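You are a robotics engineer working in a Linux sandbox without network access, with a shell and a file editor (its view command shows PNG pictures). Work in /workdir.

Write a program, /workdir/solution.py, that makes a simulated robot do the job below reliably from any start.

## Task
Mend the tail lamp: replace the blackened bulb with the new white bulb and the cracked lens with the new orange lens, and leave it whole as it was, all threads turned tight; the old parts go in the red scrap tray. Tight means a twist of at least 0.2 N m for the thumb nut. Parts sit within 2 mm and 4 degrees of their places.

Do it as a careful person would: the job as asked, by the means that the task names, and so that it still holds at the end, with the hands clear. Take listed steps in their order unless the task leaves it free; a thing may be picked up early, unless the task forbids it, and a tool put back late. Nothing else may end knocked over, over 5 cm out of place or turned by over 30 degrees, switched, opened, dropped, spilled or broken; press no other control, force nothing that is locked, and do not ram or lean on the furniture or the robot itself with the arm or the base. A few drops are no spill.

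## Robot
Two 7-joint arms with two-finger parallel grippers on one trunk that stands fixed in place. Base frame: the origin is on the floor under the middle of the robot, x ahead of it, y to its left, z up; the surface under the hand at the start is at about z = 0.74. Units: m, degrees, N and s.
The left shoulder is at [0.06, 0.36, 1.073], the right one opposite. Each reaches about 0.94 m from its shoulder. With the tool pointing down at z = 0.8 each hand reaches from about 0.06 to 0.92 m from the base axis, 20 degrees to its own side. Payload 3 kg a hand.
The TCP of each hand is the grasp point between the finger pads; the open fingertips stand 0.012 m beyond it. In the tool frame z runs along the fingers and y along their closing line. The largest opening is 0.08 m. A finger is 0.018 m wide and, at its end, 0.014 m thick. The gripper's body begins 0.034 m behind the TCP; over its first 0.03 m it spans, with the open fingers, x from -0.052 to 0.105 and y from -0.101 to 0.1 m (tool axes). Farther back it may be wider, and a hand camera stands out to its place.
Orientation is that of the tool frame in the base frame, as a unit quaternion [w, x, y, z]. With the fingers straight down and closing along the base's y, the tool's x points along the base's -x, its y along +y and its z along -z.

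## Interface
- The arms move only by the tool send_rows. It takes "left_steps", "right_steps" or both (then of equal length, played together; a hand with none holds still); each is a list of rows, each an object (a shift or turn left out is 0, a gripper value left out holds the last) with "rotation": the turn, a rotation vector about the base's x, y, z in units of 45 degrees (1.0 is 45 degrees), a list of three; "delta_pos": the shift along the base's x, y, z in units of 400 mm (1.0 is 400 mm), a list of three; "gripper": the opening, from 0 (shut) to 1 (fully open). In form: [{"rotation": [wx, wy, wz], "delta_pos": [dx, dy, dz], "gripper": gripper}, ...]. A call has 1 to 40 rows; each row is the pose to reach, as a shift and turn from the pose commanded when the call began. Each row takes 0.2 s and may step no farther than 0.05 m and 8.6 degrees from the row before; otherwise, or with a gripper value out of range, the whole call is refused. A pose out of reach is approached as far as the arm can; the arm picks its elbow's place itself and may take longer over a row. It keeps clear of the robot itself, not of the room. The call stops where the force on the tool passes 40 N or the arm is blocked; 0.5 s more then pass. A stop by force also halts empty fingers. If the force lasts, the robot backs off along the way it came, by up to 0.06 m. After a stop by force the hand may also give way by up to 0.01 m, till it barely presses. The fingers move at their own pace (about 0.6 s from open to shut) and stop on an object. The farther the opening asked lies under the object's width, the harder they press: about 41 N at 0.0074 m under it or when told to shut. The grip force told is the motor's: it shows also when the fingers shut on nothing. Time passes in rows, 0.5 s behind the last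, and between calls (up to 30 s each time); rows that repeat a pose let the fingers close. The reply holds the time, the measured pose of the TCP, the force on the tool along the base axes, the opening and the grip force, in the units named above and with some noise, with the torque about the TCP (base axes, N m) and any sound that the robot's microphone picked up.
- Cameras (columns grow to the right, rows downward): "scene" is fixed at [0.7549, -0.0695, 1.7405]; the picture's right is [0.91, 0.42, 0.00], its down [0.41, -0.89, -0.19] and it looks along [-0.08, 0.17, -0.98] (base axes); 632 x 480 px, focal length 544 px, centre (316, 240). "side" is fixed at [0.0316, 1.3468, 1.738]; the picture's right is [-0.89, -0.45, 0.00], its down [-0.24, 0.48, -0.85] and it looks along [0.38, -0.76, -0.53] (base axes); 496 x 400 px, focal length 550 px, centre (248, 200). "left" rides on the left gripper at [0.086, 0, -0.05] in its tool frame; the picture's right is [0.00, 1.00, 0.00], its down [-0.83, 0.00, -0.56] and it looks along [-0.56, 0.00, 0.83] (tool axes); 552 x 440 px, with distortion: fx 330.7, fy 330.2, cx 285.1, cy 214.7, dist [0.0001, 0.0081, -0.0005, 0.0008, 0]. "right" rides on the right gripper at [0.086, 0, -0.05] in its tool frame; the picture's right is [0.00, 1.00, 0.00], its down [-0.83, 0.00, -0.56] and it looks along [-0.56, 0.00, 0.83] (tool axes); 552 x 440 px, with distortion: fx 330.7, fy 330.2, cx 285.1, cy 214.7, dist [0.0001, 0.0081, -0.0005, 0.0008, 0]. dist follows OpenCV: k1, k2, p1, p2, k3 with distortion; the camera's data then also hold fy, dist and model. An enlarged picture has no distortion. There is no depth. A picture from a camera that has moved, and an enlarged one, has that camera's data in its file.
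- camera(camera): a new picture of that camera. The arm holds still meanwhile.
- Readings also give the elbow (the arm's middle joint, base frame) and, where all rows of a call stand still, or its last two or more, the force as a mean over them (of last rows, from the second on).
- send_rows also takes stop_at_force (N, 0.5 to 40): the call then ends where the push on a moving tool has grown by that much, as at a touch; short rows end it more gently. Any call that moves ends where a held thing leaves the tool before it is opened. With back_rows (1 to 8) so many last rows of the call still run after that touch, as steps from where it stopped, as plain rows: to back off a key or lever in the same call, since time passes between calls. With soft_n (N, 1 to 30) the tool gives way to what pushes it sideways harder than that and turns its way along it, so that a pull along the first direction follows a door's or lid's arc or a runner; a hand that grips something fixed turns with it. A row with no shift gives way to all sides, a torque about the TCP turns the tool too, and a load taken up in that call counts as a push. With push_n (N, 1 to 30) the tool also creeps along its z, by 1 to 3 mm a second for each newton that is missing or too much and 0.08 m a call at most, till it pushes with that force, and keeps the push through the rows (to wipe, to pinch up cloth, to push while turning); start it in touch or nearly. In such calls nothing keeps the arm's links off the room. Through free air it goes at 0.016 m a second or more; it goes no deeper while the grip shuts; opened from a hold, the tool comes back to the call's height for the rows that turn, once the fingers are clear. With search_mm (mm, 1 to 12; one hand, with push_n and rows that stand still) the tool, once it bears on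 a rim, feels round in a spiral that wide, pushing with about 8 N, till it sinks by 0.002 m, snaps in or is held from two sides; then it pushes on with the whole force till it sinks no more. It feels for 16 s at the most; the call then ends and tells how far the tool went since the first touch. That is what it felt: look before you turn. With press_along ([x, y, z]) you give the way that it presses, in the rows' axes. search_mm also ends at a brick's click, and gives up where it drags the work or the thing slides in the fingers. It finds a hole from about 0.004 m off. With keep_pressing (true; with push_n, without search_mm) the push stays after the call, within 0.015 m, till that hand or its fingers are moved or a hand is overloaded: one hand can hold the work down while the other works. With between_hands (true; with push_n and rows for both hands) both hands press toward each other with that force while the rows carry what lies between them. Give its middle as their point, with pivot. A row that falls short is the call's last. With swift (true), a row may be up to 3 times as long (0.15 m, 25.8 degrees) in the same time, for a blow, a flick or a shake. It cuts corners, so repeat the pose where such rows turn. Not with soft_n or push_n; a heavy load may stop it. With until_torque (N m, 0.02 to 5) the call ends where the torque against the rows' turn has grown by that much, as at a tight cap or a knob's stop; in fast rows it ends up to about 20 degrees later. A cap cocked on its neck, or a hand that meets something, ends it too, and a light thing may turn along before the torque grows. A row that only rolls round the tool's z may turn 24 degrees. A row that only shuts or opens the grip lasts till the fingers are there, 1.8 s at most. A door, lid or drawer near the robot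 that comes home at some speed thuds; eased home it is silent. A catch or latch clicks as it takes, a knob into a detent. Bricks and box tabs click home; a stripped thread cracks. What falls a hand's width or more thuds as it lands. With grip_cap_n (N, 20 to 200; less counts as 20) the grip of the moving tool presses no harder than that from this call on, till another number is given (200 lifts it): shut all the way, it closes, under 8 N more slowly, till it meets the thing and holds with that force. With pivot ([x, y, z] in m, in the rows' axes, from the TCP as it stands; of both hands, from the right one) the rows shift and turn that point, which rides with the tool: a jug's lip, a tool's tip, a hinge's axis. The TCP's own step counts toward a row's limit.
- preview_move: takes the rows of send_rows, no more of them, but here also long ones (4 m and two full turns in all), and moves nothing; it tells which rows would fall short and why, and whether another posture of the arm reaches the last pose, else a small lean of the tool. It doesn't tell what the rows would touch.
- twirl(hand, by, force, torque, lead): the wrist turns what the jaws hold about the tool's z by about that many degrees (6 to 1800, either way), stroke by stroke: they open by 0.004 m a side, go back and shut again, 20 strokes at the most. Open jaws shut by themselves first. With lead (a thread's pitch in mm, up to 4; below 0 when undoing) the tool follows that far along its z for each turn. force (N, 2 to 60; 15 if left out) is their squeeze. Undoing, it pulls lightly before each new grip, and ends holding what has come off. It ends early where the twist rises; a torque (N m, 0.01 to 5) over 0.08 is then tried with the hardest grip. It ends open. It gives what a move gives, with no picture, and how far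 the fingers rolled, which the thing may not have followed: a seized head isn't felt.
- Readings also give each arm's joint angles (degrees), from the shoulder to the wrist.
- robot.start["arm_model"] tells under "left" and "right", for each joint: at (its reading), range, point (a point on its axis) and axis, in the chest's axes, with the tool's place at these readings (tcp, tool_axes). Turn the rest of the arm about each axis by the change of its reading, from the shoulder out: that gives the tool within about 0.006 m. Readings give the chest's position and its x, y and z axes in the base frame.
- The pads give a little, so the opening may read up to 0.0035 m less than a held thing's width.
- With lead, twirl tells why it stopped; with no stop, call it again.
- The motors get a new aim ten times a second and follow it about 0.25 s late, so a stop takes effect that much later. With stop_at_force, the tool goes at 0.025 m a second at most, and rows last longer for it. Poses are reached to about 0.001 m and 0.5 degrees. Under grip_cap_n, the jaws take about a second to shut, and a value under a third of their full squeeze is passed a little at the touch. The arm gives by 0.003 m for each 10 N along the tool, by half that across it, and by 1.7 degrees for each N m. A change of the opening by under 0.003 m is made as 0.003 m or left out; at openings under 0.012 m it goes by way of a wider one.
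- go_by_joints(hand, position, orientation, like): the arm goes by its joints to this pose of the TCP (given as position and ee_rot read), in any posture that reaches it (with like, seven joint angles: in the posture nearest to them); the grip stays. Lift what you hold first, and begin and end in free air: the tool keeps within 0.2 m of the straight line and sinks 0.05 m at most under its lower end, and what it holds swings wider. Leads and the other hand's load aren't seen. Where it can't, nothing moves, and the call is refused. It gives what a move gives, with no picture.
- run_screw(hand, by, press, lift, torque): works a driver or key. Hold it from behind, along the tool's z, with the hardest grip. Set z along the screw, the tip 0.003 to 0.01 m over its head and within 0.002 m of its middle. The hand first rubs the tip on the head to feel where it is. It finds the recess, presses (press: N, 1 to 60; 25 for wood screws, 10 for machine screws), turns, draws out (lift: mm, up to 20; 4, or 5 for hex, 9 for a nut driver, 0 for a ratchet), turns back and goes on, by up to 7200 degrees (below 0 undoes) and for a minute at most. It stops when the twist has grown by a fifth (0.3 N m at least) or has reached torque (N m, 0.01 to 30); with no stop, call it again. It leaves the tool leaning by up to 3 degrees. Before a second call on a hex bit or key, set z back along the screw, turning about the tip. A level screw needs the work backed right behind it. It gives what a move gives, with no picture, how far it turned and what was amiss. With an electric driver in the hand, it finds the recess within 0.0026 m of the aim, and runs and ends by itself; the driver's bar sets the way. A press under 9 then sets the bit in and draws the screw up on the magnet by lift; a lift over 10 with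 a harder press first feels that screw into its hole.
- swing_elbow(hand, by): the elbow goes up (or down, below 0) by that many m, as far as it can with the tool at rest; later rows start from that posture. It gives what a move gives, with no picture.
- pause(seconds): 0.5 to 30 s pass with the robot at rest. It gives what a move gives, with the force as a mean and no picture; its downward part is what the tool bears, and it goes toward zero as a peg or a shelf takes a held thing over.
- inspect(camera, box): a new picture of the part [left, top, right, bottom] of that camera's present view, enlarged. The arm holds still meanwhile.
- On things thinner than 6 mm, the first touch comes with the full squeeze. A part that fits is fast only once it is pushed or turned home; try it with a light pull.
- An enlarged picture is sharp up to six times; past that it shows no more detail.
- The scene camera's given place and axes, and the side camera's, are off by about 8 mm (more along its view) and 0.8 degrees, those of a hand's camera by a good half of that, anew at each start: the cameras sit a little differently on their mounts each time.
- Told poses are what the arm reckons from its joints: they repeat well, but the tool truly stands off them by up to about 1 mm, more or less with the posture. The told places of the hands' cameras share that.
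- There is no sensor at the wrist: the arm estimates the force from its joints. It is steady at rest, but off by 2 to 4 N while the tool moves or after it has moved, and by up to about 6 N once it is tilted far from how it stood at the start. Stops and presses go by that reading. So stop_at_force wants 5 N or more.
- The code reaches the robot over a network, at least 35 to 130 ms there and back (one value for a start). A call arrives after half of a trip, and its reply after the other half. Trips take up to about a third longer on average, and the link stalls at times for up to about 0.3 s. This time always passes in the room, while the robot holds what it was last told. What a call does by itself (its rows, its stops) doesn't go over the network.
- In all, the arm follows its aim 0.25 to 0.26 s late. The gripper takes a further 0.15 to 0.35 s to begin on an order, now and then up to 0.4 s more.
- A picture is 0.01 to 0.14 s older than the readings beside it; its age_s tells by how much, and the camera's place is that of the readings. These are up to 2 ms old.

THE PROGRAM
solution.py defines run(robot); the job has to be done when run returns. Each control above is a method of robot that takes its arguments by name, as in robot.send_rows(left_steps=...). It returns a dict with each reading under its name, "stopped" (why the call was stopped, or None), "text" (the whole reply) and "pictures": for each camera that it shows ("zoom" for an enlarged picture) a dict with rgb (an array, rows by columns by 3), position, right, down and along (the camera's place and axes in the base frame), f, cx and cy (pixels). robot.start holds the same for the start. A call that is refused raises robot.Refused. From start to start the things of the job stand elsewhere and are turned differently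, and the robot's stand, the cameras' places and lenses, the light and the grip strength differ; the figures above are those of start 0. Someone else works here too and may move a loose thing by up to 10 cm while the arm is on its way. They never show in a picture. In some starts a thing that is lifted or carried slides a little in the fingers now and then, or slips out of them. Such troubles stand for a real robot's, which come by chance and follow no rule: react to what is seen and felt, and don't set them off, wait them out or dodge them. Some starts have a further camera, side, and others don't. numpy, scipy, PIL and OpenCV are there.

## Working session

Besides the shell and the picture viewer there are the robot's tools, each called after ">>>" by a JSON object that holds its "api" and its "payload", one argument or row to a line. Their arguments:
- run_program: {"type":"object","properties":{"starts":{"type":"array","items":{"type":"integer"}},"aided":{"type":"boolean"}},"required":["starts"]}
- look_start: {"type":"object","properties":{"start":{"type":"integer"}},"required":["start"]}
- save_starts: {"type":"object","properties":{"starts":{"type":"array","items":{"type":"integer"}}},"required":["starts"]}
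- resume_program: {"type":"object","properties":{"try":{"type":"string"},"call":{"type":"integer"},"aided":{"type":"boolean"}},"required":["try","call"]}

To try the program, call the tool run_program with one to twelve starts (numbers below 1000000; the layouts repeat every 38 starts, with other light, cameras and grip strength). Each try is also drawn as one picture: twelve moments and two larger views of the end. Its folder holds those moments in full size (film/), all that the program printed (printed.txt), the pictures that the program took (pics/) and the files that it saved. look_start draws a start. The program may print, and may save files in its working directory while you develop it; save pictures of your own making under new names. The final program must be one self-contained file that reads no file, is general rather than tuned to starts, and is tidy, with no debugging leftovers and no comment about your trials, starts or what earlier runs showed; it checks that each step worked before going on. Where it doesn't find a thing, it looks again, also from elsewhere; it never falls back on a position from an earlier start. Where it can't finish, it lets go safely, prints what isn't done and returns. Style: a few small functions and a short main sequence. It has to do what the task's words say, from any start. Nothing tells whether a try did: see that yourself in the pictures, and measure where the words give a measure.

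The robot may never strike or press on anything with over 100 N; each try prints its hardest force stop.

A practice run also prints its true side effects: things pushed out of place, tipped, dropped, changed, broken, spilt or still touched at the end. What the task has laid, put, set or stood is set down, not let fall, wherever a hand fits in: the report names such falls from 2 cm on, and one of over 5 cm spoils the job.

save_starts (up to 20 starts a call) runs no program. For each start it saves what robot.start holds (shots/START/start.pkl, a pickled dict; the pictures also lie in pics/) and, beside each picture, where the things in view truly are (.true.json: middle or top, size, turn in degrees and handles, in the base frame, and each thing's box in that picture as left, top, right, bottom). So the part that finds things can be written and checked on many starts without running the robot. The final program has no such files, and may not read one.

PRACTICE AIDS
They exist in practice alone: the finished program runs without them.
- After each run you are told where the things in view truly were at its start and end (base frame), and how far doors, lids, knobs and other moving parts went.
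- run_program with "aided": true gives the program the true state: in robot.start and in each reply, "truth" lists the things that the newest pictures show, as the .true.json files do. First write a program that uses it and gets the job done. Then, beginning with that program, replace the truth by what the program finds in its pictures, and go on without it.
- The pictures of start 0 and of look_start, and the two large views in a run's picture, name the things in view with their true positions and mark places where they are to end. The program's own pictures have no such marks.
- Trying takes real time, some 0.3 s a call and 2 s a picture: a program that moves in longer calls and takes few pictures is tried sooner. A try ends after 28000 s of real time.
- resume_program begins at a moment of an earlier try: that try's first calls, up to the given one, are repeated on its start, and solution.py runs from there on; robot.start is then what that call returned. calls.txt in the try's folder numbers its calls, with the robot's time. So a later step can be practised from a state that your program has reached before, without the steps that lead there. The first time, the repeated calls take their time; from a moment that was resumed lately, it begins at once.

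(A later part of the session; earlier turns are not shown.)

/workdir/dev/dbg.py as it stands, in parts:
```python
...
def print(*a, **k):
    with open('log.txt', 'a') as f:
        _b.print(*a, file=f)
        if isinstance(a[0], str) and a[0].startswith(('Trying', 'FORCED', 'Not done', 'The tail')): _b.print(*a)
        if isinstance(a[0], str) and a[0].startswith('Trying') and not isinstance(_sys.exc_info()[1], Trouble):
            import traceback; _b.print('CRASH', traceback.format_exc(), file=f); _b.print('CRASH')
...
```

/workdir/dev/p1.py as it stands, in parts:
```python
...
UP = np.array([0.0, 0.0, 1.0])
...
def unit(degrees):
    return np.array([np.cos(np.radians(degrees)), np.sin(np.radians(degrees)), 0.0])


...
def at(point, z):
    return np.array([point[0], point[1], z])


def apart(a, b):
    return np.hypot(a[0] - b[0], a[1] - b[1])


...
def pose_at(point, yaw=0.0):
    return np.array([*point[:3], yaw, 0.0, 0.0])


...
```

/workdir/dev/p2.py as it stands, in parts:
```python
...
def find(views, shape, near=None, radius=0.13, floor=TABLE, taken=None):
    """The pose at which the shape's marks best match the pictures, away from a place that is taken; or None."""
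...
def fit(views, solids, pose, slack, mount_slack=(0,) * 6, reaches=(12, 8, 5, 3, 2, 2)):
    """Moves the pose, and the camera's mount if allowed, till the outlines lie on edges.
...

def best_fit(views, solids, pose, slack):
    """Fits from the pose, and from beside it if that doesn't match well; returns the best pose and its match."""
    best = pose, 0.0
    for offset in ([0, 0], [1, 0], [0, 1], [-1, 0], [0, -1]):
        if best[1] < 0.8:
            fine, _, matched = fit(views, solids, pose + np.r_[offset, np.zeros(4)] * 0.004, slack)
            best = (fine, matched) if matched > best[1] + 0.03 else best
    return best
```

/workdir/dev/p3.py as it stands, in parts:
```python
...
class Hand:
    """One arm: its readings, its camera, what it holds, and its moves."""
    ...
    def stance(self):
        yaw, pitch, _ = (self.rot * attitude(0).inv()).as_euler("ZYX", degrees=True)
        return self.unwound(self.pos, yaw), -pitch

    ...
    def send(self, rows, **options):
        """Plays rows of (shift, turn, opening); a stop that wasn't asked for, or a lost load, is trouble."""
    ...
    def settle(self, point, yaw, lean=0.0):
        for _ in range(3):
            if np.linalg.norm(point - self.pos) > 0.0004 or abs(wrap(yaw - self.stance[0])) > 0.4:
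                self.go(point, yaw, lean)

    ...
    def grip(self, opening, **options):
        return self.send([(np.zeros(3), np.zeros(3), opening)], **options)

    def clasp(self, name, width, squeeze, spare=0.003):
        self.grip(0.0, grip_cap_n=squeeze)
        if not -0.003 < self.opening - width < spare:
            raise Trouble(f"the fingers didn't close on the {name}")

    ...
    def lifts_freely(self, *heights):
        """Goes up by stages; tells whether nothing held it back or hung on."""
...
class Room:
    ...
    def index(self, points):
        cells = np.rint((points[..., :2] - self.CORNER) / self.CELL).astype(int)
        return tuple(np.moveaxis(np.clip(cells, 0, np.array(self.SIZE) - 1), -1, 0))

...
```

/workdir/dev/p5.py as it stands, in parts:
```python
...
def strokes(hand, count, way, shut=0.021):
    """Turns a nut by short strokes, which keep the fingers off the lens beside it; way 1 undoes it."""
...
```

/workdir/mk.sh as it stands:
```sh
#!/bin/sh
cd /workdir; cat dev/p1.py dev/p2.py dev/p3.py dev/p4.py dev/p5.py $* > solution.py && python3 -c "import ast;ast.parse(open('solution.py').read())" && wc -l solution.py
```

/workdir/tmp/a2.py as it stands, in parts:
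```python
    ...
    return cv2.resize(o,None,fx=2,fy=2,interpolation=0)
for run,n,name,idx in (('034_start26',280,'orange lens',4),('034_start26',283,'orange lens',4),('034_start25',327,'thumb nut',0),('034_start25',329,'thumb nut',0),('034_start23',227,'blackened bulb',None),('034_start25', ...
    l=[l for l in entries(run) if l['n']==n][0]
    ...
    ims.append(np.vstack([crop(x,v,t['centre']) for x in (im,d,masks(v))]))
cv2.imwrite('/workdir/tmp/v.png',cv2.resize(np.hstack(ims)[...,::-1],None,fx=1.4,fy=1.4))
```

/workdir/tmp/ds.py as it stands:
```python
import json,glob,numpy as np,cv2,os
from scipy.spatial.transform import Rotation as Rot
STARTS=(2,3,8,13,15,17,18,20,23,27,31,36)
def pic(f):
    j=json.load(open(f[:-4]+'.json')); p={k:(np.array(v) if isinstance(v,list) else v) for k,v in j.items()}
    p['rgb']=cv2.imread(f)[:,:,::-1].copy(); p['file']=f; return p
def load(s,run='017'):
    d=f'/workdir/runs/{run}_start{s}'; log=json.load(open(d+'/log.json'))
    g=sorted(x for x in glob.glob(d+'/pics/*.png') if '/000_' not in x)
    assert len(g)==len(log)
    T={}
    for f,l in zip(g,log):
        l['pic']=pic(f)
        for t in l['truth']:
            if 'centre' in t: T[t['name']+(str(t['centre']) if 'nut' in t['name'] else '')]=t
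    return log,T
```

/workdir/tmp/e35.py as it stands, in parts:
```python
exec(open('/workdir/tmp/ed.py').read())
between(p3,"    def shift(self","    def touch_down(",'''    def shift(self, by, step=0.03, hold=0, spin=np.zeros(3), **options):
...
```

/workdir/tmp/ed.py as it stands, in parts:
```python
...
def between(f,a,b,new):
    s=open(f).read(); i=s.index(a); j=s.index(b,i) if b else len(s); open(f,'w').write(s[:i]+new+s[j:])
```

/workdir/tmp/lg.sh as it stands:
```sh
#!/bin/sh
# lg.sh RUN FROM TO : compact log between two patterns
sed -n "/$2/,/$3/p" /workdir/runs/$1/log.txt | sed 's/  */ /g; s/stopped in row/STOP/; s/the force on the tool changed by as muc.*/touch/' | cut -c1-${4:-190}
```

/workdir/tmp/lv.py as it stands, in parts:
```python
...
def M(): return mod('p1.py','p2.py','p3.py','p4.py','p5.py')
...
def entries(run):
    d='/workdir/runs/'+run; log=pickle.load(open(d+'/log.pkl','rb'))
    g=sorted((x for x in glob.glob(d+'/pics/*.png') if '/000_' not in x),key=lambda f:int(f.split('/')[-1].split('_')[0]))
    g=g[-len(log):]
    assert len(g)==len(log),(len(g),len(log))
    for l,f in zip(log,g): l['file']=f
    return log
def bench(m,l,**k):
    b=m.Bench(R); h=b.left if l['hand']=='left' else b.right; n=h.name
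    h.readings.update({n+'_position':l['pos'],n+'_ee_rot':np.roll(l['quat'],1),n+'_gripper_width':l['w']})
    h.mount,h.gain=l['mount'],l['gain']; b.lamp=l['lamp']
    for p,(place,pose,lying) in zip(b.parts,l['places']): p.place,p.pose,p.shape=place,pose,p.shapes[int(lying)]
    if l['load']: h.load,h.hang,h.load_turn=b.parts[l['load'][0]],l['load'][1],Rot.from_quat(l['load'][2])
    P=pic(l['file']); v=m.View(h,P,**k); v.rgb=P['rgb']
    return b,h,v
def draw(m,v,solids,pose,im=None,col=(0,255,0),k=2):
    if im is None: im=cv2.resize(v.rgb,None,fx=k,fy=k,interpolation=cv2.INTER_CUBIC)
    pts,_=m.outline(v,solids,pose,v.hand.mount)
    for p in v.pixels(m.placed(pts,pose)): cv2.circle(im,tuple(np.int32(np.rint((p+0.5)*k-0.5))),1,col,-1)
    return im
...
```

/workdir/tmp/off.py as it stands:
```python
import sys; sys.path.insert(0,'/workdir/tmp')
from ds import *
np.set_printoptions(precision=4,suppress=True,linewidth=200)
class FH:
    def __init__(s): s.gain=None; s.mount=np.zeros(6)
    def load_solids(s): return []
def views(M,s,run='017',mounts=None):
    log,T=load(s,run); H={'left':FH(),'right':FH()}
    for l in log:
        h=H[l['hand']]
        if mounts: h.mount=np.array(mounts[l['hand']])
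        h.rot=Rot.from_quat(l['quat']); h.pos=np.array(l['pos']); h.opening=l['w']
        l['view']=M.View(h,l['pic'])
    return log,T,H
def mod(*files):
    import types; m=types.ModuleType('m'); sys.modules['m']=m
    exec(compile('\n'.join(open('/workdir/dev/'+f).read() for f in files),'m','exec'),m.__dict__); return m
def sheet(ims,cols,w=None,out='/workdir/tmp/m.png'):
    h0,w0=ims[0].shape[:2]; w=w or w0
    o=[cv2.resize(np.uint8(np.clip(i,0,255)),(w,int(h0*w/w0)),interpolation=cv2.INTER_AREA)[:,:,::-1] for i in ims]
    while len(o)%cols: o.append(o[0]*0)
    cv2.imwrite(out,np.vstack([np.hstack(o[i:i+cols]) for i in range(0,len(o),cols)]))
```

```bash
cd /workdir && for s in 0 3 4; do echo "--- $s"; tmp/lg.sh 034_start$s "FORCED" "take_off_bezel" 200 | grep -v "free_hands\|strokes<\|plan " | head -34 | cut -c1-185; done
```

```text
--- 0
FORCED DROP thumb nut 0.03
 225.8 #84 l shift<lifts_freely<unscrew [0.6093 0.1832 0.822 ] [-66.8 0.2] F [-1.3, -0.3, 0.2] Tz -0.05 w 0.03 j3 24 
 226.7 #85 l shift<shift [0.6097 0.1832 0.8516] [-66.8 0.3] F [-1.3, 0.5, -0.2] Tz -0.1 w 0.03 j3 26 
Trying to undo a thumb nut: dropped on purpose
SEARCHED thumb nut (np.float64(0.89609375), array([ 0.6087, 0.1827, 0.7846, -426.406 , -0.2368, 0.1167])) seat [0.6095 0.1832 0.778 ] true [0.609, 0.184, 0.792] -68.0 0
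 237.4 #94 fit track lamp [0.6516 0.085 0.74 ] [-426.2 0. 0. ] m 0.73 moved [-0.3 -1.1 0. ] ('ERR', [-0.4, -2.0], 0.766, -66.0, 0) 
 238.9 #96 fit track lamp [0.6515 0.0852 0.74 ] [-425.9 0. 0. ] m 0.75 moved [-0.1 0.2 0. ] ('ERR', [-0.5, -1.8], 0.766, -66.0, 0) 
 243.7 #100 l go<lower [0.6075 0.182 0.7942] [-66.2 -0.4] F [-1.7, -0.4, 0.1] Tz -0.08 w 0.0418 j3 24 
 245.5 #102 l grip<unscrew<attempt [0.6083 0.1823 0.7931] [-66.4 0.1] F [-1.1, 0.3, -0.4] Tz -0.22 w 0.0318 j3 23 
 352.2 #116 l grip<clasp<take [0.6081 0.182 0.7985] [-66.6 0.2] F [-2.6, -0.9, -0.7] Tz -0.05 w 0.0233 j3 26 
 353.6 #117 l shift<lifts_freely<unscrew [0.6082 0.182 0.8028] [-66.6 0.2] F [-0.9, -0.1, -2.5] Tz -0.11 w 0.0233 j3 26 
 355.7 #118 l shift<lifts_freely<unscrew [0.6081 0.1822 0.8223] [-66.6 0.2] F [0.1, -0.8, -1.5] Tz -0.13 w 0.0233 j3 28 
 359.4 #120 l go<set_down [0.5551 0.2651 0.7626] [-66.2 -0.1] F [-2.3, -0.5, -0.2] Tz 0.08 w 0.0233 j3 20 
 361.3 #121 l shift<touch_down<set_down [0.5556 0.2648 0.7541] [-66.2 -0.1] F [-1.4, -0.1, 1.6] Tz -0.03 w 0.0233 j3 19 STOP 7 (left hand): touch
 362.5 #122 l grip<let_go<set_down [0.5551 0.2657 0.754 ] [-66.2 -0.1] F [-1.1, 0.1, 2.1] Tz -0.09 w 0.0392 j3 19 
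 363.4 #123 l shift<back_off<set_down [0.5554 0.2658 0.7985] [-66.1 0.1] F [-0.5, 0.0, -1.4] Tz -0.23 w 0.0392 j3 25 
===== 363.4 #123 unscrew ['thumb nut']
 365.6 #125 fit track lamp [0.6589 0.0874 0.74 ] [-421.1 0. 0. ] m 0.49 moved [7.4 2.2 0. ] ('ERR', [-3.1, -3.6], 0.766, -59.0, 0) 
 365.6 #125 fit find_lamp lamp [0.6613 0.0888 0.74 ] [301. 0. 0.] m 0.76 moved [-1.2 1.6 0. ] ('ERR', [-0.7, -2.2], 0.766, -59.0, 0) 
 366.7 #127 fit track lamp [0.6619 0.0889 0.74 ] [300.9 0. 0. ] m 0.81 moved [0.6 0.1 0. ] ('ERR', [-0.1, -2.1], 0.766, -59.0, 0) 
 368.6 #129 fit track lamp [0.6619 0.089 0.74 ] [301. 0. 0.] m 0.61 moved [0.1 0.1 0. ] ('ERR', [-0.1, -2.0], 0.766, -59.0, 0) 
 373.7 #133 l go<lower [ 0.7157 -0.002 0.7939] [-59.3 0.1] F [0.7, -2.1, 0.7] Tz 0.04 w 0.0414 j3 23 
 376.2 #135 l grip<unscrew<attempt [ 0.7169 -0.0014 0.7934] [-59. -0.3] F [-1.1, 0.1, 0.3] Tz -0.01 w 0.0314 j3 23 
 481.4 #149 l grip<clasp<take [ 0.7168 -0.0022 0.7984] [-59.3 0.1] F [-0.6, 1.6, 1.0] Tz -0.18 w 0.0248 j3 26 
 482.9 #150 l shift<lifts_freely<unscrew [ 0.7168 -0.0023 0.8025] [-59.3 0.1] F [-2.1, 0.0, -1.3] Tz -0.24 w 0.0248 j3 26 
 485.1 #151 l shift<lifts_freely<unscrew [ 0.7165 -0.0023 0.8222] [-59.3 0.1] F [-0.6, 0.0, -2.2] Tz -0.2 w 0.0248 j3 27 
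FORCED DROP thumb nut 0.03
 486.4 #152 l shift<lifts_freely<unscrew [ 0.7165 -0.0023 0.8221] [-59.3 0.1] F [-0.6, 0.1, -1.8] Tz -0.19 w 0.0296 j3 27 
 487.4 #153 l shift<shift [ 0.7167 -0.0028 0.8523] [-59.3 0.1] F [-2.5, -0.9, -2.2] Tz -0.11 w 0.0296 j3 27 
Trying to undo a thumb nut: dropped on purpose
SEARCHED thumb nut (np.float64(0.70078125), array([ 0.7155, -0.0023, 0.7848, 300.9968, -0.2778, 0.069 ])) seat [ 0.7165 -0.0019 0.778 ] true [0.716, -0.002, 0.792] -52.0 0
 498.7 #162 fit track lamp [0.6618 0.088 0.74 ] [300.9 0. 0. ] m 0.78 moved [-0.1 -1. 0. ] ('ERR', [-0.2, -2.0], 0.766, -59.0, 0) 
 500.6 #164 fit track lamp [0.6626 0.0874 0.74 ] [299.3 0. 0. ] m 0.62 moved [ 0.7 -0.6 0. ] ('ERR', [0.6, -2.6], 0.766, -59.0, 0) 
 506.2 #168 l go<lower [ 0.7143 -0.0042 0.7951] [-59.5 0.3] F [-2.5, -1.0, -0.3] Tz 0.02 w 0.0418 j3 25 
--- 3
FORCED DROP thumb nut 0.03
 200.4 #74 l shift<lifts_freely<unscrew [0.6153 0.2207 0.8228] [-115. 0.3] F [-1.1, -0.7, -1.8] Tz -0.06 w 0.0294 j3 29 
 201.4 #75 l shift<shift [0.6144 0.2206 0.8524] [-115. 0.3] F [-0.9, 0.4, -0.1] Tz 0.03 w 0.0294 j3 32 
Trying to undo a thumb nut: dropped on purpose
SEARCHED thumb nut (np.float64(0.9068181818181819), array([ 0.6136, 0.2204, 0.7846, -474.9323, 0.0599, 0.5764])) seat [0.6144 0.22 0.778 ] true [0.615, 0.22, 0.792] 163.0 0
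 212.3 #84 fit track lamp [0.5692 0.1239 0.74 ] [-474.4 0. 0. ] m 0.74 moved [-0.5 0.1 0. ] ('ERR', [-1.8, 0.9], 0.766, -115.0, 0) 
 213.8 #86 fit track lamp [0.569 0.1239 0.74 ] [-474.8 0. 0. ] m 0.75 moved [-0.2 -0.1 0. ] ('ERR', [-2.0, 0.9], 0.766, -115.0, 0) 
 219.0 #90 l go<lower [0.6127 0.2202 0.7943] [-114.3 0.1] F [-1.8, -0.9, 0.1] Tz 0.03 w 0.0435 j3 27 
 221.1 #92 l grip<unscrew<attempt [0.6134 0.2205 0.7925] [-114.2 -0.4] F [-1.3, -1.3, 0.5] Tz 0.07 w 0.0316 j3 26 
 329.4 #105 l grip<clasp<take [0.6132 0.22 0.7985] [-114.3 0.1] F [-1.0, -1.2, -0.6] Tz 0.01 w 0.0243 j3 28 
 330.7 #106 l shift<lifts_freely<unscrew [0.6133 0.2202 0.8025] [-114.3 0.1] F [-1.9, -0.7, -1.8] Tz 0.04 w 0.0243 j3 29 
 332.9 #107 l shift<lifts_freely<unscrew [0.6138 0.22 0.8218] [-114.3 0.1] F [-0.7, -0.5, -1.0] Tz 0.08 w 0.0243 j3 30 
 336.6 #109 l go<set_down [0.6155 0.3245 0.7614] [-114.9 0. ] F [-1.7, -1.0, -0.6] Tz 0.05 w 0.0243 j3 25 
 338.6 #110 l shift<touch_down<set_down [0.616 0.3254 0.7543] [-114.9 -0. ] F [-1.7, -0.3, -0.7] Tz 0.07 w 0.0243 j3 24 STOP 7 (left hand): touch
 339.7 #111 l grip<let_go<set_down [0.616 0.3254 0.7544] [-114.9 -0. ] F [-1.6, -0.4, -0.7] Tz 0.08 w 0.0402 j3 24 
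 340.7 #112 l shift<back_off<set_down [0.6155 0.3251 0.7987] [-115. -0.2] F [-0.2, 0.3, -0.2] Tz 0.11 w 0.0402 j3 28 
===== 340.7 #112 unscrew ['thumb nut']
 342.9 #114 fit track lamp [0.5752 0.1208 0.74 ] [-471.9 0. 0. ] m 0.36 moved [ 6.3 -3. 0. ] ('ERR', [-6.8, 2.8], 0.766, -107.0, 0) 
 342.9 #114 fit find_lamp lamp [0.5809 0.1186 0.74 ] [253.3 0. 0. ] m 0.79 moved [1. 4.2 0. ] ('ERR', [-1.1, 0.6], 0.766, -107.0, 0) 
 344.1 #116 fit track lamp [0.5812 0.1193 0.74 ] [253.5 0. 0. ] m 0.78 moved [0.2 0.7 0. ] ('ERR', [-0.8, 1.3], 0.766, -107.0, 0) 
 346.1 #118 fit track lamp [0.5818 0.1188 0.74 ] [253.3 0. 0. ] m 0.85 moved [ 0.6 -0.5 0. ] ('ERR', [-0.2, 0.8], 0.766, -107.0, 0) 
 351.5 #122 l go<lower [0.5506 0.0175 0.7938] [-106.6 -0.4] F [-2.4, -0.2, 0.8] Tz -0.02 w 0.0413 j3 29 
 353.2 #124 l grip<unscrew<attempt [0.5518 0.0168 0.7934] [-106.6 0.1] F [-2.4, 0.0, 1.0] Tz -0.03 w 0.0324 j3 30 
 461.2 #139 l grip<clasp<take [0.5518 0.0168 0.7982] [-106.3 0. ] F [-0.4, -0.8, 0.4] Tz 0.06 w 0.0251 j3 33 
 462.6 #140 l shift<lifts_freely<unscrew [0.5518 0.0172 0.8019] [-106.3 0.2] F [-1.7, -1.7, -0.9] Tz -0.13 w 0.0251 j3 33 
 464.8 #141 l shift<lifts_freely<unscrew [0.5516 0.0173 0.8223] [-106.3 0. ] F [-0.8, 0.3, -1.0] Tz -0.08 w 0.0251 j3 35 
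FORCED DROP thumb nut 0.03
 466.3 #142 l shift<lifts_freely<unscrew [0.5516 0.0173 0.8223] [-106.3 0. ] F [-0.7, 0.3, -0.6] Tz -0.08 w 0.03 j3 35 
 467.3 #143 l shift<shift [0.5516 0.0172 0.8526] [-106.3 0.1] F [-0.6, -1.8, -1.4] Tz -0.09 w 0.03 j3 37 
Trying to undo a thumb nut: dropped on purpose
SEARCHED thumb nut (np.float64(0.9068181818181819), array([ 0.5505, 0.0173, 0.7841, 253.3265, -0.1254, 0.3332])) seat [0.5513 0.0173 0.778 ] true [0.551, 0.017, 0.792] -152.0 0
 477.9 #152 fit track lamp [0.5809 0.1187 0.74 ] [253.3 0. 0. ] m 0.79 moved [-0.9 -0.1 0. ] ('ERR', [-1.1, 0.7], 0.766, -107.0, 0) 
 479.8 #154 fit track lamp [0.5818 0.1184 0.74 ] [253.1 0. 0. ] m 0.80 moved [ 0.9 -0.4 0. ] ('ERR', [-0.2, 0.4], 0.766, -107.0, 0) 
 484.7 #158 l go<lower [0.5514 0.0173 0.7943] [-106.5 -0. ] F [-1.5, -1.2, -1.1] Tz -0.2 w 0.0418 j3 31 
--- 4
FORCED DROP thumb nut 0.03
 184.8 #62 l shift<lifts_freely<unscrew [0.5161 0.1924 0.8216] [-81.9 -0.3] F [1.0, -1.6, -1.1] Tz -0.28 w 0.0298 j3 26 
 185.7 #63 l shift<shift [0.5159 0.1928 0.8522] [-81.9 -0.3] F [0.4, -0.9, -0.9] Tz -0.24 w 0.0298 j3 30 
Trying to undo a thumb nut: dropped on purpose
SEARCHED thumb nut (np.float64(0.9696969696969697), array([ 0.5178, 0.1928, 0.7848, 278.6864, 0.2226, 0.3037])) seat [0.516 0.1929 0.778 ] true [0.517, 0.193, 0.792] -75.0 0
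 196.5 #72 fit track lamp [0.533 0.0877 0.74 ] [278.3 0. 0. ] m 0.79 moved [ 1. -0.4 0. ] ('ERR', [1.0, -0.3], 0.766, -82.0, 0) 
 198.0 #74 fit track lamp [0.5331 0.0878 0.74 ] [278.3 0. 0. ] m 0.77 moved [0.1 0.1 0. ] ('ERR', [1.1, -0.2], 0.766, -82.0, 0) 
 200.5 #75 l go<lower [0.5176 0.1932 0.7937] [-81.7 0.2] F [0.1, -0.5, -0.5] Tz -0.11 w 0.0438 j3 26 
 202.4 #77 l grip<unscrew<attempt [0.5182 0.1923 0.7931] [-81.7 -0.5] F [-0.3, -0.9, 0.1] Tz -0.09 w 0.0316 j3 25 
 308.3 #90 l grip<clasp<take [0.5175 0.1926 0.7979] [-81.8 -0. ] F [-0.8, -0.5, -0.2] Tz -0.09 w 0.0244 j3 27 
 309.7 #91 l shift<lifts_freely<unscrew [0.5173 0.1928 0.8021] [-81.8 -0. ] F [0.0, -0.1, -1.5] Tz -0.23 w 0.0244 j3 27 
 311.8 #92 l shift<lifts_freely<unscrew [0.5177 0.1923 0.8225] [-81.8 -0. ] F [0.0, -1.0, -0.3] Tz -0.27 w 0.0244 j3 30 
 315.6 #94 l go<set_down [0.4951 0.28 0.7621] [-81.8 -0. ] F [-0.7, -0.7, 0.0] Tz 0.09 w 0.0244 j3 20 
 317.5 #95 l shift<touch_down<set_down [0.4955 0.2802 0.7533] [-81.9 -0. ] F [-1.3, 0.6, 1.8] Tz 0.09 w 0.0244 j3 18 STOP 7 (left hand): touch
 318.6 #96 l grip<let_go<set_down [0.4955 0.28 0.7533] [-81.9 0.3] F [-0.4, -1.2, 0.2] Tz 0.04 w 0.0404 j3 18 
 319.6 #97 l shift<back_off<set_down [0.4952 0.2801 0.7978] [-81.9 0.3] F [1.3, -0.4, -0.6] Tz -0.09 w 0.0404 j3 27 
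===== 319.6 #97 unscrew ['thumb nut']
 321.8 #99 fit track lamp [0.5385 0.0877 0.74 ] [281.2 0. 0. ] m 0.75 moved [ 5.4 -0.1 0. ] ('ERR', [0.5, -1.3], 0.766, -79.0, 0) 
 323.7 #101 fit track lamp [0.5389 0.0881 0.74 ] [281.2 0. 0. ] m 0.75 moved [0.4 0.4 0. ] ('ERR', [0.9, -0.9], 0.766, -79.0, 0) 
 328.5 #105 l go<lower [ 0.5604 -0.0164 0.795 ] [-78.3 -0.2] F [0.7, 0.0, 0.9] Tz 0.06 w 0.0436 j3 29 
 330.4 #107 l grip<unscrew<attempt [ 0.5589 -0.0163 0.7923] [-78.8 0.1] F [-0.1, -0.2, -0.1] Tz -0.06 w 0.0316 j3 29 
 437.9 #122 l grip<clasp<take [ 0.559 -0.0159 0.7983] [-78.9 0.2] F [0.1, -1.3, -0.4] Tz -0.21 w 0.0232 j3 33 
 439.2 #123 l shift<lifts_freely<unscrew [ 0.559 -0.0159 0.8023] [-78.9 0.1] F [0.5, -0.5, -1.1] Tz -0.3 w 0.0232 j3 33 
 441.4 #124 l shift<lifts_freely<unscrew [ 0.5593 -0.0161 0.8225] [-78.9 0.1] F [-0.3, -1.0, -2.5] Tz -0.29 w 0.0232 j3 34 
FORCED DROP thumb nut 0.03
 442.9 #125 l shift<lifts_freely<unscrew [ 0.5594 -0.0161 0.8225] [-78.9 0.2] F [-0.2, -1.0, -2.0] Tz -0.3 w 0.0284 j3 34 
 443.9 #126 l shift<shift [ 0.5589 -0.016 0.8523] [-78.9 0.1] F [0.3, -2.5, 0.0] Tz -0.38 w 0.0284 j3 36 
Trying to undo a thumb nut: dropped on purpose
SEARCHED thumb nut (np.float64(0.9696969696969697), array([ 0.5601, -0.0159, 0.7848, 281.1644, 0.6781, 0.0951])) seat [ 0.5594 -0.0159 0.778 ] true [0.559, -0.016, 0.792] -57.0 0
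 454.4 #135 fit track lamp [0.5393 0.0873 0.74 ] [281.7 0. 0. ] m 0.74 moved [ 0.4 -0.8 0. ] ('ERR', [1.3, -0.7], 0.766, -79.0, 0) 
 456.3 #137 fit track lamp [0.5396 0.087 0.74 ] [281.4 0. 0. ] m 0.78 moved [ 0.3 -0.3 0. ] ('ERR', [1.6, -1.0], 0.766, -79.0, 0) 
 461.6 #141 l go<lower [ 0.5605 -0.0173 0.7945] [-78.6 -0.1] F [0.1, -1.8, 1.6] Tz -0.06 w 0.0416 j3 30 
 463.5 #143 l grip<unscrew<attempt [ 0.5605 -0.0173 0.7929] [-78. -0.2] F [0.5, -1.6, 1.3] Tz -0.02 w 0.0316 j3 30 
 570.6 #157 l grip<clasp<take [ 0.5605 -0.017 0.7986] [-78.6 -0.1] F [-0.2, -1.1, 0.0] Tz -0.22 w 0.0 j3 34 
```

```bash
cd /workdir && ls runs/034_start1/ runs/034_start1/film; sed -n 96,110p runs/034_start1/calls.txt | cut -c1-220
```

```text
runs/034_start1/:
calls.txt
film
film.png
heights.png
log.pkl
log.txt
pics
printed.txt
solution.py
state_00_0.pkl
state_01_35.pkl
state_02_48.pkl
state_03_159.pkl

runs/034_start1/film:
00_0s.png
01_20s.png
02_43s.png
03_68s.png
04_86s.png
05_109s.png
06_161s.png
07_199s.png
08_246s.png
09_320s.png
10_376s.png
11_422s.png
96 232.7 s send_rows
97 245.9 s send_rows
98 258.4 s send_rows
99 270.8 s send_rows
100 283.2 s send_rows
101 295.0 s send_rows
102 307.4 s send_rows
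103 319.5 s send_rows
104 331.5 s send_rows
105 333.3 s send_rows
106 334.1 s send_rows
107 334.9 s send_rows
108 336.8 s send_rows
109 337.6 s send_rows
110 338.8 s send_rows
```

```bash
cd /workdir && cat > tmp/e1.py <<'E'

def run(robot):
    np.set_printoptions(precision=4, suppress=True, linewidth=200)
    r = dict(robot.pause(seconds=0.5)); hand = Hand(robot, "left", r)
    def tr(tag):
        t = robot.camera(camera="scene").get("truth") or []
        print(tag, hand.pos, np.round(hand.stance, 1), 'F', r['left_force'], 'Tz', r['left_ft_torque'][2], 'w', hand.opening,
              [(x['name'][:5], x['centre'], x['yaw']) for x in t + (robot.camera(camera="left").get("truth") or []) if 'centre' in x and (x['name'].startswith('tail lamp b') or ('nut' in x['name'] and apart(x['centre'], hand.pos) < 0.05))][-2:])
    tr('start')
    point, yaw = at(hand.pos, 0.7985), hand.stance[0]
    hand.settle(point, yaw - 40)
    hand.clasp('nut', 0.0242, 28)
    for k in range(4):
        rep = hand.send([(np.zeros(3), a * UP, None) for a in (3, 6, 9, 12, 15, 15, 15)], until_torque=0.15)
        tr('undo ' + str(rep['stopped'])[:30])
    hand.grip(0.032); hand.settle(point, yaw + 40)
    strokes(hand, 4, -1); tr('in')
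    hand.settle(point - 0.001 * UP, yaw - 40)
    for k in range(3):
        strokes(hand, 3, 1); tr('out')
    hand.settle(point, yaw); hand.clasp('nut', 0.0242, 28)
    print(hand.lifts_freely(0.004, 0.02)); tr('end')
E
./mk.sh tmp/e1.py
```

```text
1402 solution.py
```

>>> {"api": "resume_program", "payload": {
  "try": "034_start1",
  "call": 94,
  "aided": true
}}

```text
start 1: the program ran to its end; ended at 299 s after 44 calls; force stops 0; side effects: lamp nut0 is still touched; picture: runs/035_start1/film.png
truly, at the start (base frame, m): tail lamp body middle [0.643, 0.118, 0.766], turned -106.0 degrees; orange lens middle [0.529, 0.319, 0.76], turned 11.0 degrees; red lens middle [0.643, 0.118, 0.782], turned -106.0 degrees; white lens middle [0.626, 0.058, 0.782], turned -106.0 degrees; chrome bezel middle [0.643, 0.118, 0.773], turned -106.0 degrees; white bulb middle [0.632, 0.356, 0.751], turned -73.0 degrees; thumb nut middle [0.672, 0.22, 0.786], turned -106.0 degrees; thumb nut middle [0.614, 0.016, 0.786], turned -106.0 degrees; cracked lens middle [0.66, 0.177, 0.782], turned -106.0 degrees; red scrap tray inside top [0.67, -0.155, 0.744], turned -90.0 degrees; drilled block middle [0.69, 0.435, 0.749], turned -90.0 degrees; red scrap tray middle [0.67, -0.155, 0.755], turned -90.0 degrees
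truly, at the end (base frame, m): tail lamp body middle [0.613, 0.091, 0.766], turned -106.0 degrees; orange lens middle [0.529, 0.319, 0.76], turned 11.0 degrees; red lens middle [0.613, 0.091, 0.782], turned -106.0 degrees; white lens middle [0.596, 0.031, 0.782], turned -106.0 degrees; chrome bezel middle [0.613, 0.091, 0.773], turned -106.0 degrees; white bulb middle [0.632, 0.356, 0.751], turned -73.0 degrees; thumb nut middle [0.642, 0.193, 0.816], turned -85.0 degrees; thumb nut middle [0.584, -0.011, 0.786], turned -106.0 degrees; cracked lens middle [0.63, 0.151, 0.782], turned -106.0 degrees; red scrap tray inside top [0.67, -0.155, 0.744], turned -90.0 degrees; tail lamp leaflet middle [0.894, 0.24, 0.873], turned -81.0 degrees; drilled block middle [0.69, 0.435, 0.749], turned -90.0 degrees; red scrap tray middle [0.67, -0.155, 0.755], turned -90.0 degrees
start [0.642  0.1931 0.7924] [-106.1   -0.2] F [-1.3, -0.9, -2.8] Tz 0.07 w 0.0321 [('tail ', [0.613, 0.091, 0.766], -106.0), ('thumb', [0.643, 0.193, 0.792], -85.0)]
undo stopped in row 2 (left hand):  [0.6419 0.193  0.7988] [-145.8    0. ] F [-0.6, -0.6, -0.5] Tz -0.04 w 0.0237 [('tail ', [0.613, 0.091, 0.766], -106.0), ('thumb', [0.643, 0.193, 0.792], -84.0)]
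undo stopped in row 2 (left hand):  [0.6419 0.193  0.7988] [-146.   -0.] F [-1.4, 0.0, 0.5] Tz -0.08 w 0.0237 [('tail ', [0.613, 0.091, 0.766], -106.0), ('thumb', [0.643, 0.193, 0.792], -84.0)]
undo stopped in row 2 (left hand):  [0.6419 0.193  0.7988] [-145.4   -0.1] F [0.0, -1.2, 0.0] Tz -0.11 w 0.0237 [('tail ', [0.613, 0.091, 0.766], -106.0), ('thumb', [0.643, 0.193, 0.792], -84.0)]
undo stopped in row 2 (left hand):  [0.642  0.1931 0.7988] [-144.8   -0.1] F [-0.8, -0.7, -1.2] Tz -0.25 w 0.0239 [('tail ', [0.613, 0.091, 0.766], -106.0), ('thumb', [0.643, 0.193, 0.792], -84.0)]
in [0.6418 0.1938 0.7967] [-65.3  -0.1] F [-1.7, -0.7, -2.0] Tz -0.02 w 0.0317 [('tail ', [0.613, 0.091, 0.766], -106.0), ('thumb', [0.642, 0.193, 0.791], -51.0)]
out [0.6417 0.1919 0.799 ] [-146.3   -0.3] F [-1.1, -3.3, -0.7] Tz -0.05 w 0.0323 [('tail ', [0.613, 0.091, 0.766], -106.0), ('thumb', [0.642, 0.193, 0.792], 176.0)]
out [0.6423 0.1928 0.7994] [-146.    -0.2] F [-1.1, -1.2, -2.1] Tz -0.09 w 0.0323 [('tail ', [0.613, 0.091, 0.766], -106.0), ('thumb', [0.642, 0.193, 0.792], 45.0)]
out [0.6419 0.1932 0.8001] [-146.    -0.3] F [-0.6, -0.5, 0.4] Tz 0.03 w 0.0323 [('tail ', [0.613, 0.091, 0.766], -106.0), ('thumb', [0.642, 0.193, 0.792], -89.0)]
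True
end [0.6417 0.1933 0.8225] [-106.3   -0.1] F [-2.4, 0.2, -0.6] Tz -0.15 w 0.0233 [('tail ', [0.613, 0.091, 0.766], -106.0), ('thumb', [0.642, 0.193, 0.816], -85.0)]
```

```bash
cd /workdir && tmp/lg.sh 034_start3 "FORCED DROP new bulb" "71 N (the" 200 | grep -v "plan " | head -24; echo ----; tmp/lg.sh 034_start0 "FORCED DROP thumb nut 0.039" "met something" 200 | grep -v "free_hands" | tail -14; echo ----; tmp/lg.sh 034_start7 "fit_bezel" "no room" 200 | head -40
```

```text
FORCED DROP new bulb 0.069
 912.2 #381 l shift [0.4919 0.1825 0.882 ] [-65.3 0.3] F [-1.5, -0.7, -1.1] Tz -0.1 w 0.0289 j3 13 
Trying to fit the new bulb: dropped on purpose
 912.9 #382 r grip<let_go<free_hands [ 0.3999 -0.4196 1.0398] [ 0.1 -0.2] F [0.0, -0.4, 1.2] Tz 0.07 w 0.0799 j3 -3 
 913.9 #383 l grip<let_go<free_hands [0.4919 0.1823 0.8816] [-65.3 0.2] F [-1.7, -0.8, -1.2] Tz -0.12 w 0.0451 j3 13 
SEARCHED new bulb (np.float64(0.7285714285714285), array([ 0.4708, 0.1812, 0.777 , 294.952 , 0.0085, 0.5008])) seat [0.492 0.1827 0.777 ] true [0.48, 0.181, 0.773] -48.0 60
 925.5 #389 l go<lower [0.4711 0.1812 0.7867] [-65.1 0.1] F [-0.7, 0.3, 4.0] Tz -0.09 w 0.041 j3 12 
 927.6 #391 l grip<clasp<take [0.4741 0.1819 0.7873] [-64.9 0.1] F [2.8, 1.7, 11.3] Tz -0.05 w 0.0294 j3 12 
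 928.6 #392 l shift<pick<retrieve [0.4748 0.1799 0.7917] [-64.8 0.2] F [-3.3, -3.1, 5.3] Tz -0.02 w 0.0254 j3 11 STOP 2 (left hand): touch
Trying to fit the new bulb: the new bulb doesn't come off
 929.5 #393 r grip<let_go<free_hands [ 0.3997 -0.4198 1.0398] [ 0.1 -0.2] F [0.3, -0.7, 1.2] Tz 0.08 w 0.0799 j3 -3 
 931.1 #394 l grip<let_go<free_hands [0.4748 0.1801 0.7914] [-64.9 0.4] F [-1.7, -1.2, -2.0] Tz -0.02 w 0.041 j3 11 
 932.0 #395 l shift<back_off<free_hands [0.4738 0.1806 0.8342] [-64.9 0.3] F [-1.5, -0.4, 0.0] Tz -0.2 w 0.041 j3 18 
SEARCHED new bulb (np.float64(0.7681159420289855), array([ 0.4739, 0.1746, 0.7772, 294.952 , -0.6 , -0.4798])) seat [0.492 0.1827 0.777 ] true [0.482, 0.177, 0.773] -57.0 58
 944.0 #401 l go<lower [0.4743 0.1741 0.7862] [-64.8 -0.4] F [-1.5, -1.4, 2.8] Tz 0.01 w 0.0413 j3 20 
 946.5 #403 l grip<clasp<take [0.4774 0.1741 0.7907] [-65.3 0.5] F [-3.9, -1.1, 8.0] Tz -0.22 w 0.0259 j3 20 STOP 1 (left hand): the force on the tool passed its limit a 
Trying to fit the new bulb: the left hand was stopped: STOP 1 (left hand): the force on the tool passed its limit at 71 N (the readings are from after the stop); the commanded pose is now the measured
----
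1586.7 plan reach_for [ 0.7099 -0.061 0.7545] -594.6 0
1599.7 #740 fit measure thumb nut [ 0.7088 -0.0624 0.74 ] [0. 0. 0.] m 0.79 moved [-0.6 -0.9 0. ] ('ERR', [-0.2, -1.4], 0.747, 120.0, 0) 
1599.7 plan reach_for [ 0.7088 -0.0624 0.7545] -594.6 0
1613.5 #746 fit measure thumb nut [ 0.7092 -0.0635 0.74 ] [0. 0. 0.] m 0.83 moved [-1.6 -0.2 0. ] ('ERR', [0.2, -2.5], 0.747, 120.0, 0) 
1613.5 plan reach_for [ 0.7092 -0.0635 0.7545] -584.6 0
1626.8 #752 fit measure thumb nut [ 0.7092 -0.0633 0.74 ] [0. 0. 0.] m 0.83 moved [-1.6 0.5 0. ] ('ERR', [0.2, -2.3], 0.747, 120.0, 0) 
1626.8 plan reach_for [ 0.7092 -0.0633 0.7545] -584.6 0
1640.3 #758 fit measure thumb nut [ 0.7092 -0.0633 0.74 ] [0. 0. 0.] m 0.79 moved [-0.9 -1. 0. ] ('ERR', [0.2, -2.3], 0.747, 120.0, 0) 
Trying to screw a thumb nut tight: the thumb nut doesn't stay in one place
1644.0 #762 fit track lamp [0.6354 0.1068 0.74 ] [-424.6 0. 0. ] m 0.76 moved [0.4 0.4 0. ] ('ERR', [-0.6, -1.2], 0.766, -65.0, 0) 
1644.0 plan reach_for [ 0.7092 -0.0633 0.7545] -584.6 0
1649.1 #764 fit measure thumb nut [ 0.7086 -0.0635 0.74 ] [0. 0. 0.] m 0.56 moved [ 2.4 -6.2 0. ] ('ERR', [-0.4, -2.5], 0.747, 120.0, 0) 
1654.2 #768 l go<lower [ 0.7097 -0.064 0.7824] [-224.6 0.2] F [-1.4, 1.0, -1.0] Tz -0.08 w 0.0422 j3 29 STOP 6 (left hand): touch
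Trying to screw a thumb nut tight: the hand met something on its way to the thumb nut
----
===== 628.6 #314 fit_bezel []
 629.8 #316 fit track lamp [0.5286 0.1597 0.74 ] [-475.1 0. 0. ] m 0.84 moved [-0. 0.3 0. ] ('ERR', [0.6, -0.3], 0.766, -115.0, 0) 
 629.8 plan reach_for [ 0.4807 -0.1552 0.7538] -89.2 0.0
 633.2 #318 fit measure bezel [ 0.4796 -0.1572 0.74 ] [90.7 0. 0. ] m 0.91 moved [ 0.5 -0.5 0. ] ('ERR', [0.6, -1.2], 0.745, -89.0, 0) 
 638.0 #322 l go<lower [ 0.4793 -0.1578 0.7559] [-89.1 -0. ] F [0.6, 1.1, 1.2] Tz 0.06 w 0.0744 j3 25 
 640.5 #324 l grip<clasp<take [ 0.48 -0.1572 0.7534] [-89.6 -0. ] F [0.1, 0.9, 0.2] Tz -0.02 w 0.0566 j3 25 
 641.3 #325 l shift<pick<fetch [ 0.4796 -0.1563 0.7774] [-89.6 -0. ] F [-1.1, 0.3, -3.4] Tz -0.19 w 0.0566 j3 26 
 644.5 held bezel true offset [ 1.2 -0.1 13.2] hang [ 0. -0. 13.4] yaw -115.0 -115 tilt 0
 644.5 #327 fit check_hold bezel [0.4572 0.1935 0.8112] [-114.9 0.2 0.2] m 0.88 moved [ 0.6 0.5 -4.6] ('ERR', [0.2, -0.5], 0.816, -115.0, 0) 
Trying to put the bezel back: the bezel has slid in the fingers
 645.6 #328 r grip<let_go<free_hands [ 0.3998 -0.4194 1.0401] [-0. -0.1] F [-0.4, 0.3, -0.6] Tz 0.01 w 0.0795 j3 -3 
 646.5 #329 l shift<back_off<free_hands [0.4569 0.1937 0.8734] [-114.9 0.2] F [-0.6, -0.8, -3.6] Tz -0.02 w 0.0566 j3 50 
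 646.5 plan set_down [0.4943 0.5194 0.758 ] -475.1 0.0
 648.3 #330 l travel<set_down [0.4692 0.3011 0.8418] [-115.3 0.2] F [1.6, -0.9, -0.8] Tz -0.14 w 0.0 j3 41 STOP 5 (left hand): the held thing left the tool; the comman ['heard: thud']
Trying to put the bezel back: the bezel slipped out of the fingers
 649.0 #331 r grip<let_go<free_hands [ 0.3999 -0.4195 1.04 ] [-0. -0.1] F [-0.3, 0.9, -0.6] Tz -0.02 w 0.0795 j3 -3 
 650.2 #332 l grip<let_go<free_hands [0.4692 0.301 0.8422] [-115.3 0.2] F [1.5, -1.0, -0.9] Tz -0.12 w 0.0159 j3 41 
 651.2 #333 l shift<back_off<free_hands [0.469 0.3014 0.8873] [-115.2 0.2] F [-0.2, 0.1, -1.4] Tz 0.05 w 0.0159 j3 46 
SEARCHED bezel (np.float64(0.22862186192468617), array([ 0.4878, 0.2778, 0.7783, -475.9752, -8.3465, -15.0367])) seat [0.5286 0.1597 0.768 ] true [0.462, 0.274, 0.745] -117.0 0
 660.9 #339 fit measure bezel [0.4624 0.2732 0.74 ] [63.2 0. 0. ] m 1.00 moved [-3.3 -7.9 0. ] ('ERR', [0.4, -0.8], 0.745, -117.0, 0) 
 664.6 #341 fit track lamp [0.5287 0.1597 0.74 ] [-475.1 0. 0. ] m 0.80 moved [ 0.1 -0. 0. ] ('ERR', [0.7, -0.3], 0.766, -115.0, 0) 
Trying to put the bezel back: the left hand finds no room or doesn't reach
```

```bash
cd /workdir && cat > tmp/a3.py <<'E'
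from lv import *
m=M()
l=[l for l in entries('034_start26') if l['n']==280][0]
b,h,v=bench(m,l); p=b.parts[4]; sh=p.shape
rough=m.find([v],sh,p.pose,0.015); print(rough)
for reaches in ((12,8,5,3,2,2),(24,16,12,8,5,3,2,2),(6,4,3,2,2)):
  for o in ([0,0],[1,0],[0,1],[-1,0],[0,-1]):
    f,_,mt=m.fit([v],sh.solids,rough+np.r_[o,0,0,0,0]*0.004,[0.004,0.004,0,0,0,0],reaches=reaches); print(reaches[0],o,f[:2],round(mt,2))
f,_,mt=m.fit([v],sh.solids,rough,[0.004,0.004,0,0,0,0])
cv2.imwrite('/workdir/tmp/v.png',draw(m,v,sh.solids,f)[...,::-1])
E
cd tmp && python3 a3.py; cat st1.py
```

```text
[0.6243 0.3488 0.74   0.     0.     0.    ]
12 [0, 0] [0.6252 0.3485] 0.5
12 [1, 0] [0.6252 0.3484] 0.51
12 [0, 1] [0.6252 0.3485] 0.5
12 [-1, 0] [0.6252 0.3484] 0.51
12 [0, -1] [0.6252 0.3484] 0.52
24 [0, 0] [0.6252 0.3484] 0.52
24 [1, 0] [0.6252 0.3484] 0.5
24 [0, 1] [0.6252 0.3485] 0.52
24 [-1, 0] [0.6252 0.3484] 0.49
24 [0, -1] [0.6252 0.3484] 0.5
6 [0, 0] [0.6252 0.3484] 0.52
6 [1, 0] [0.6285 0.3488] 0.9
6 [0, 1] [0.6249 0.3494] 0.34
6 [-1, 0] [0.6207 0.3481] 0.34
6 [0, -1] [0.6244 0.3466] 0.22
import re,glob,collections,numpy as np
D=collections.defaultdict(list)
for f in sorted(glob.glob('runs/02[4-7]*/printed.txt')+glob.glob('runs/028*/log.txt')):
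    z=0
    for l in open(f):
        m=re.match(r"\s*[\d.]+ #\d+ [lr] \S+ \[\s*(\S+)\s+(\S+)\s+([\d.]+)\s*\]",l)
        if m: z=float(m[3])
        m=re.search(r"fit (measure|check_hold) (.*?) \[\s*(\S+)\s+(\S+)\s+([\d.]+)\s*\].* m (\S+) moved.*'ERR', \[(\S+), (\S+)\], (\S+), (\S+), (\S+)\)",l)
        if not m: continue
        e=np.hypot(float(m[7]),float(m[8])); name=m[2]
        ok=e<6
        if 'bulb' in name and m[1]=='measure':
            lying=float(m[5])<0.76; tl=float(m[11])>45
            ok=(lying==tl) and e<(14 if lying else 6)
        D[m[1],name,ok].append((float(m[6]),f.split('/')[1],l.split()[1]))
for k in sorted(D):
    v=sorted(D[k]); a=np.array([x[0] for x in v])
    print(k,len(v),'lowest' if k[2] else 'highest',(v[:7] if k[2] else v[-6:]), np.percentile(a,[10,50]).round(2))
```

View /workdir/tmp/v.png

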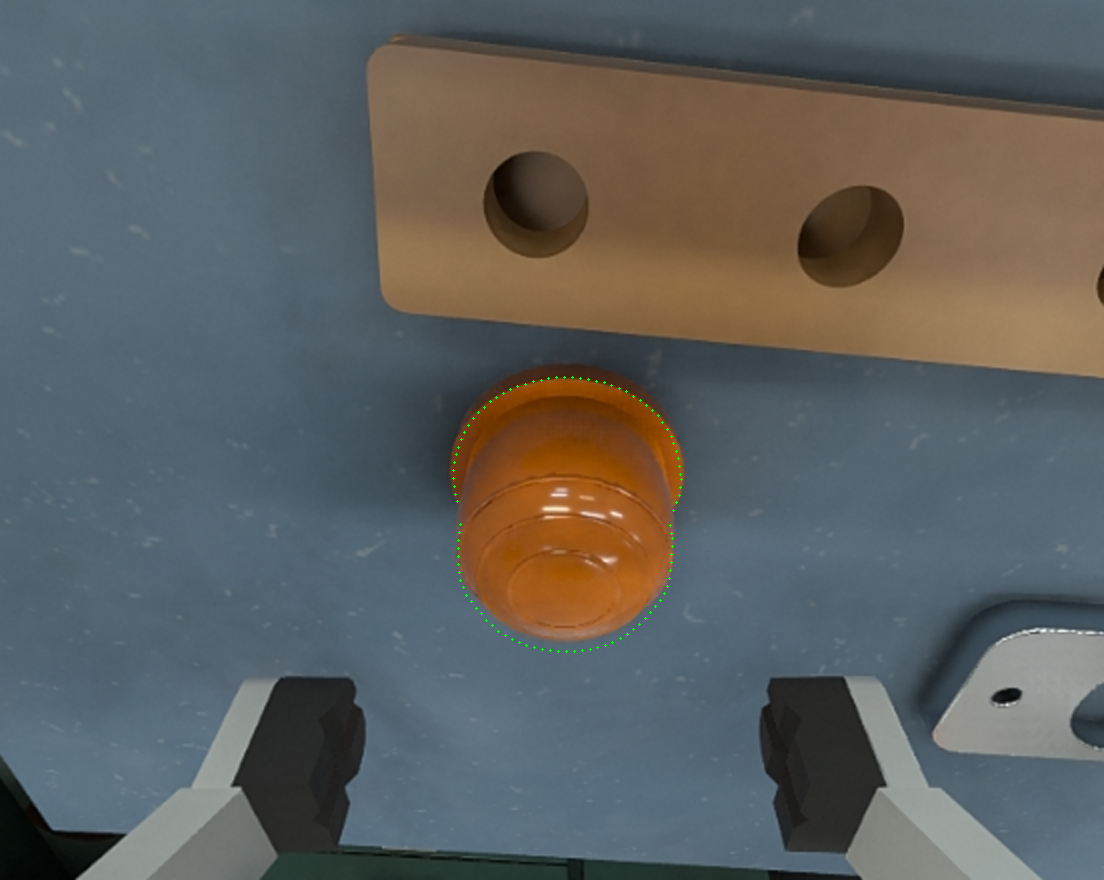

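```bash
cd /workdir && nproc && cat tmp/ed.py && cp -r dev dev_034 && cat > tmp/ed_a.py <<'E'
exec(open('/workdir/tmp/ed.py').read())
# ---- fitting
between(p2,'def best_fit(', None, '') if False else None
s=open(p2).read(); i=s.index('def best_fit(')
open(p2,'w').write(s[:i]+'''def best_fit(views, shape, pose):
    """Fits from the pose, and from round about it if that doesn't match well; returns the best pose and its match."""
    slack = [0.004, 0.004, 0, 0 if not shape.period else 6 if shape.turning_marks else 20, 0, 0]
    wide = [pose + pose_at(0.004 * unit(angle)) for angle in range(0, 360, 90)]
    if shape.period and not shape.turning_marks:
        wide = [pose_at(pose, yaw) for yaw in range(30, 360, 30)]
    best = pose, 0.0
    for start in [pose, *wide, *range(0, 360, 45)]:
        if best[1] < 0.8:
            near = np.ndim(start) == 0
            fine, _, matched = fit(views, shape.solids, best[0] + pose_at(0.003 * unit(start)) if near else start, slack,
                                   reaches=(6, 4, 3, 2, 2) if near else (12, 8, 5, 3, 2, 2))
            best = (fine, matched) if matched > best[1] + 0.03 else best
    return best
''')
E
sed -n 1,20p tmp/ed.py >/dev/null; ls runs | tail -40 | tr '\n' ' '; ls runs/*/log.pkl | wc -l
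```

```text
2
p1,p2,p3,p4,p5,dbg=['/workdir/dev/%s.py'%k for k in ('p1','p2','p3','p4','p5','dbg')]
def sub(f,a,b):
    s=open(f).read(); assert s.count(a)==1,(f,s.count(a),a); open(f,'w').write(s.replace(a,b))
def between(f,a,b,new):
    s=open(f).read(); i=s.index(a); j=s.index(b,i) if b else len(s); open(f,'w').write(s[:i]+new+s[j:])
027_start10 027_start11 027_start12 027_start3 027_start31 027_start36 027_start4 027_start6 027_start7 027_start9 028_start0 028_start1 028_start14 028_start16 028_start19 028_start20 028_start21 028_start22 028_start3 028_start4 028_start7 028_start9 029_start3 030_start3 031_start3 032_start3 033_start3 034_start0 034_start1 034_start23 034_start24 034_start25 034_start26 034_start28 034_start29 034_start3 034_start30 034_start4 034_start7 035_start1 57
```

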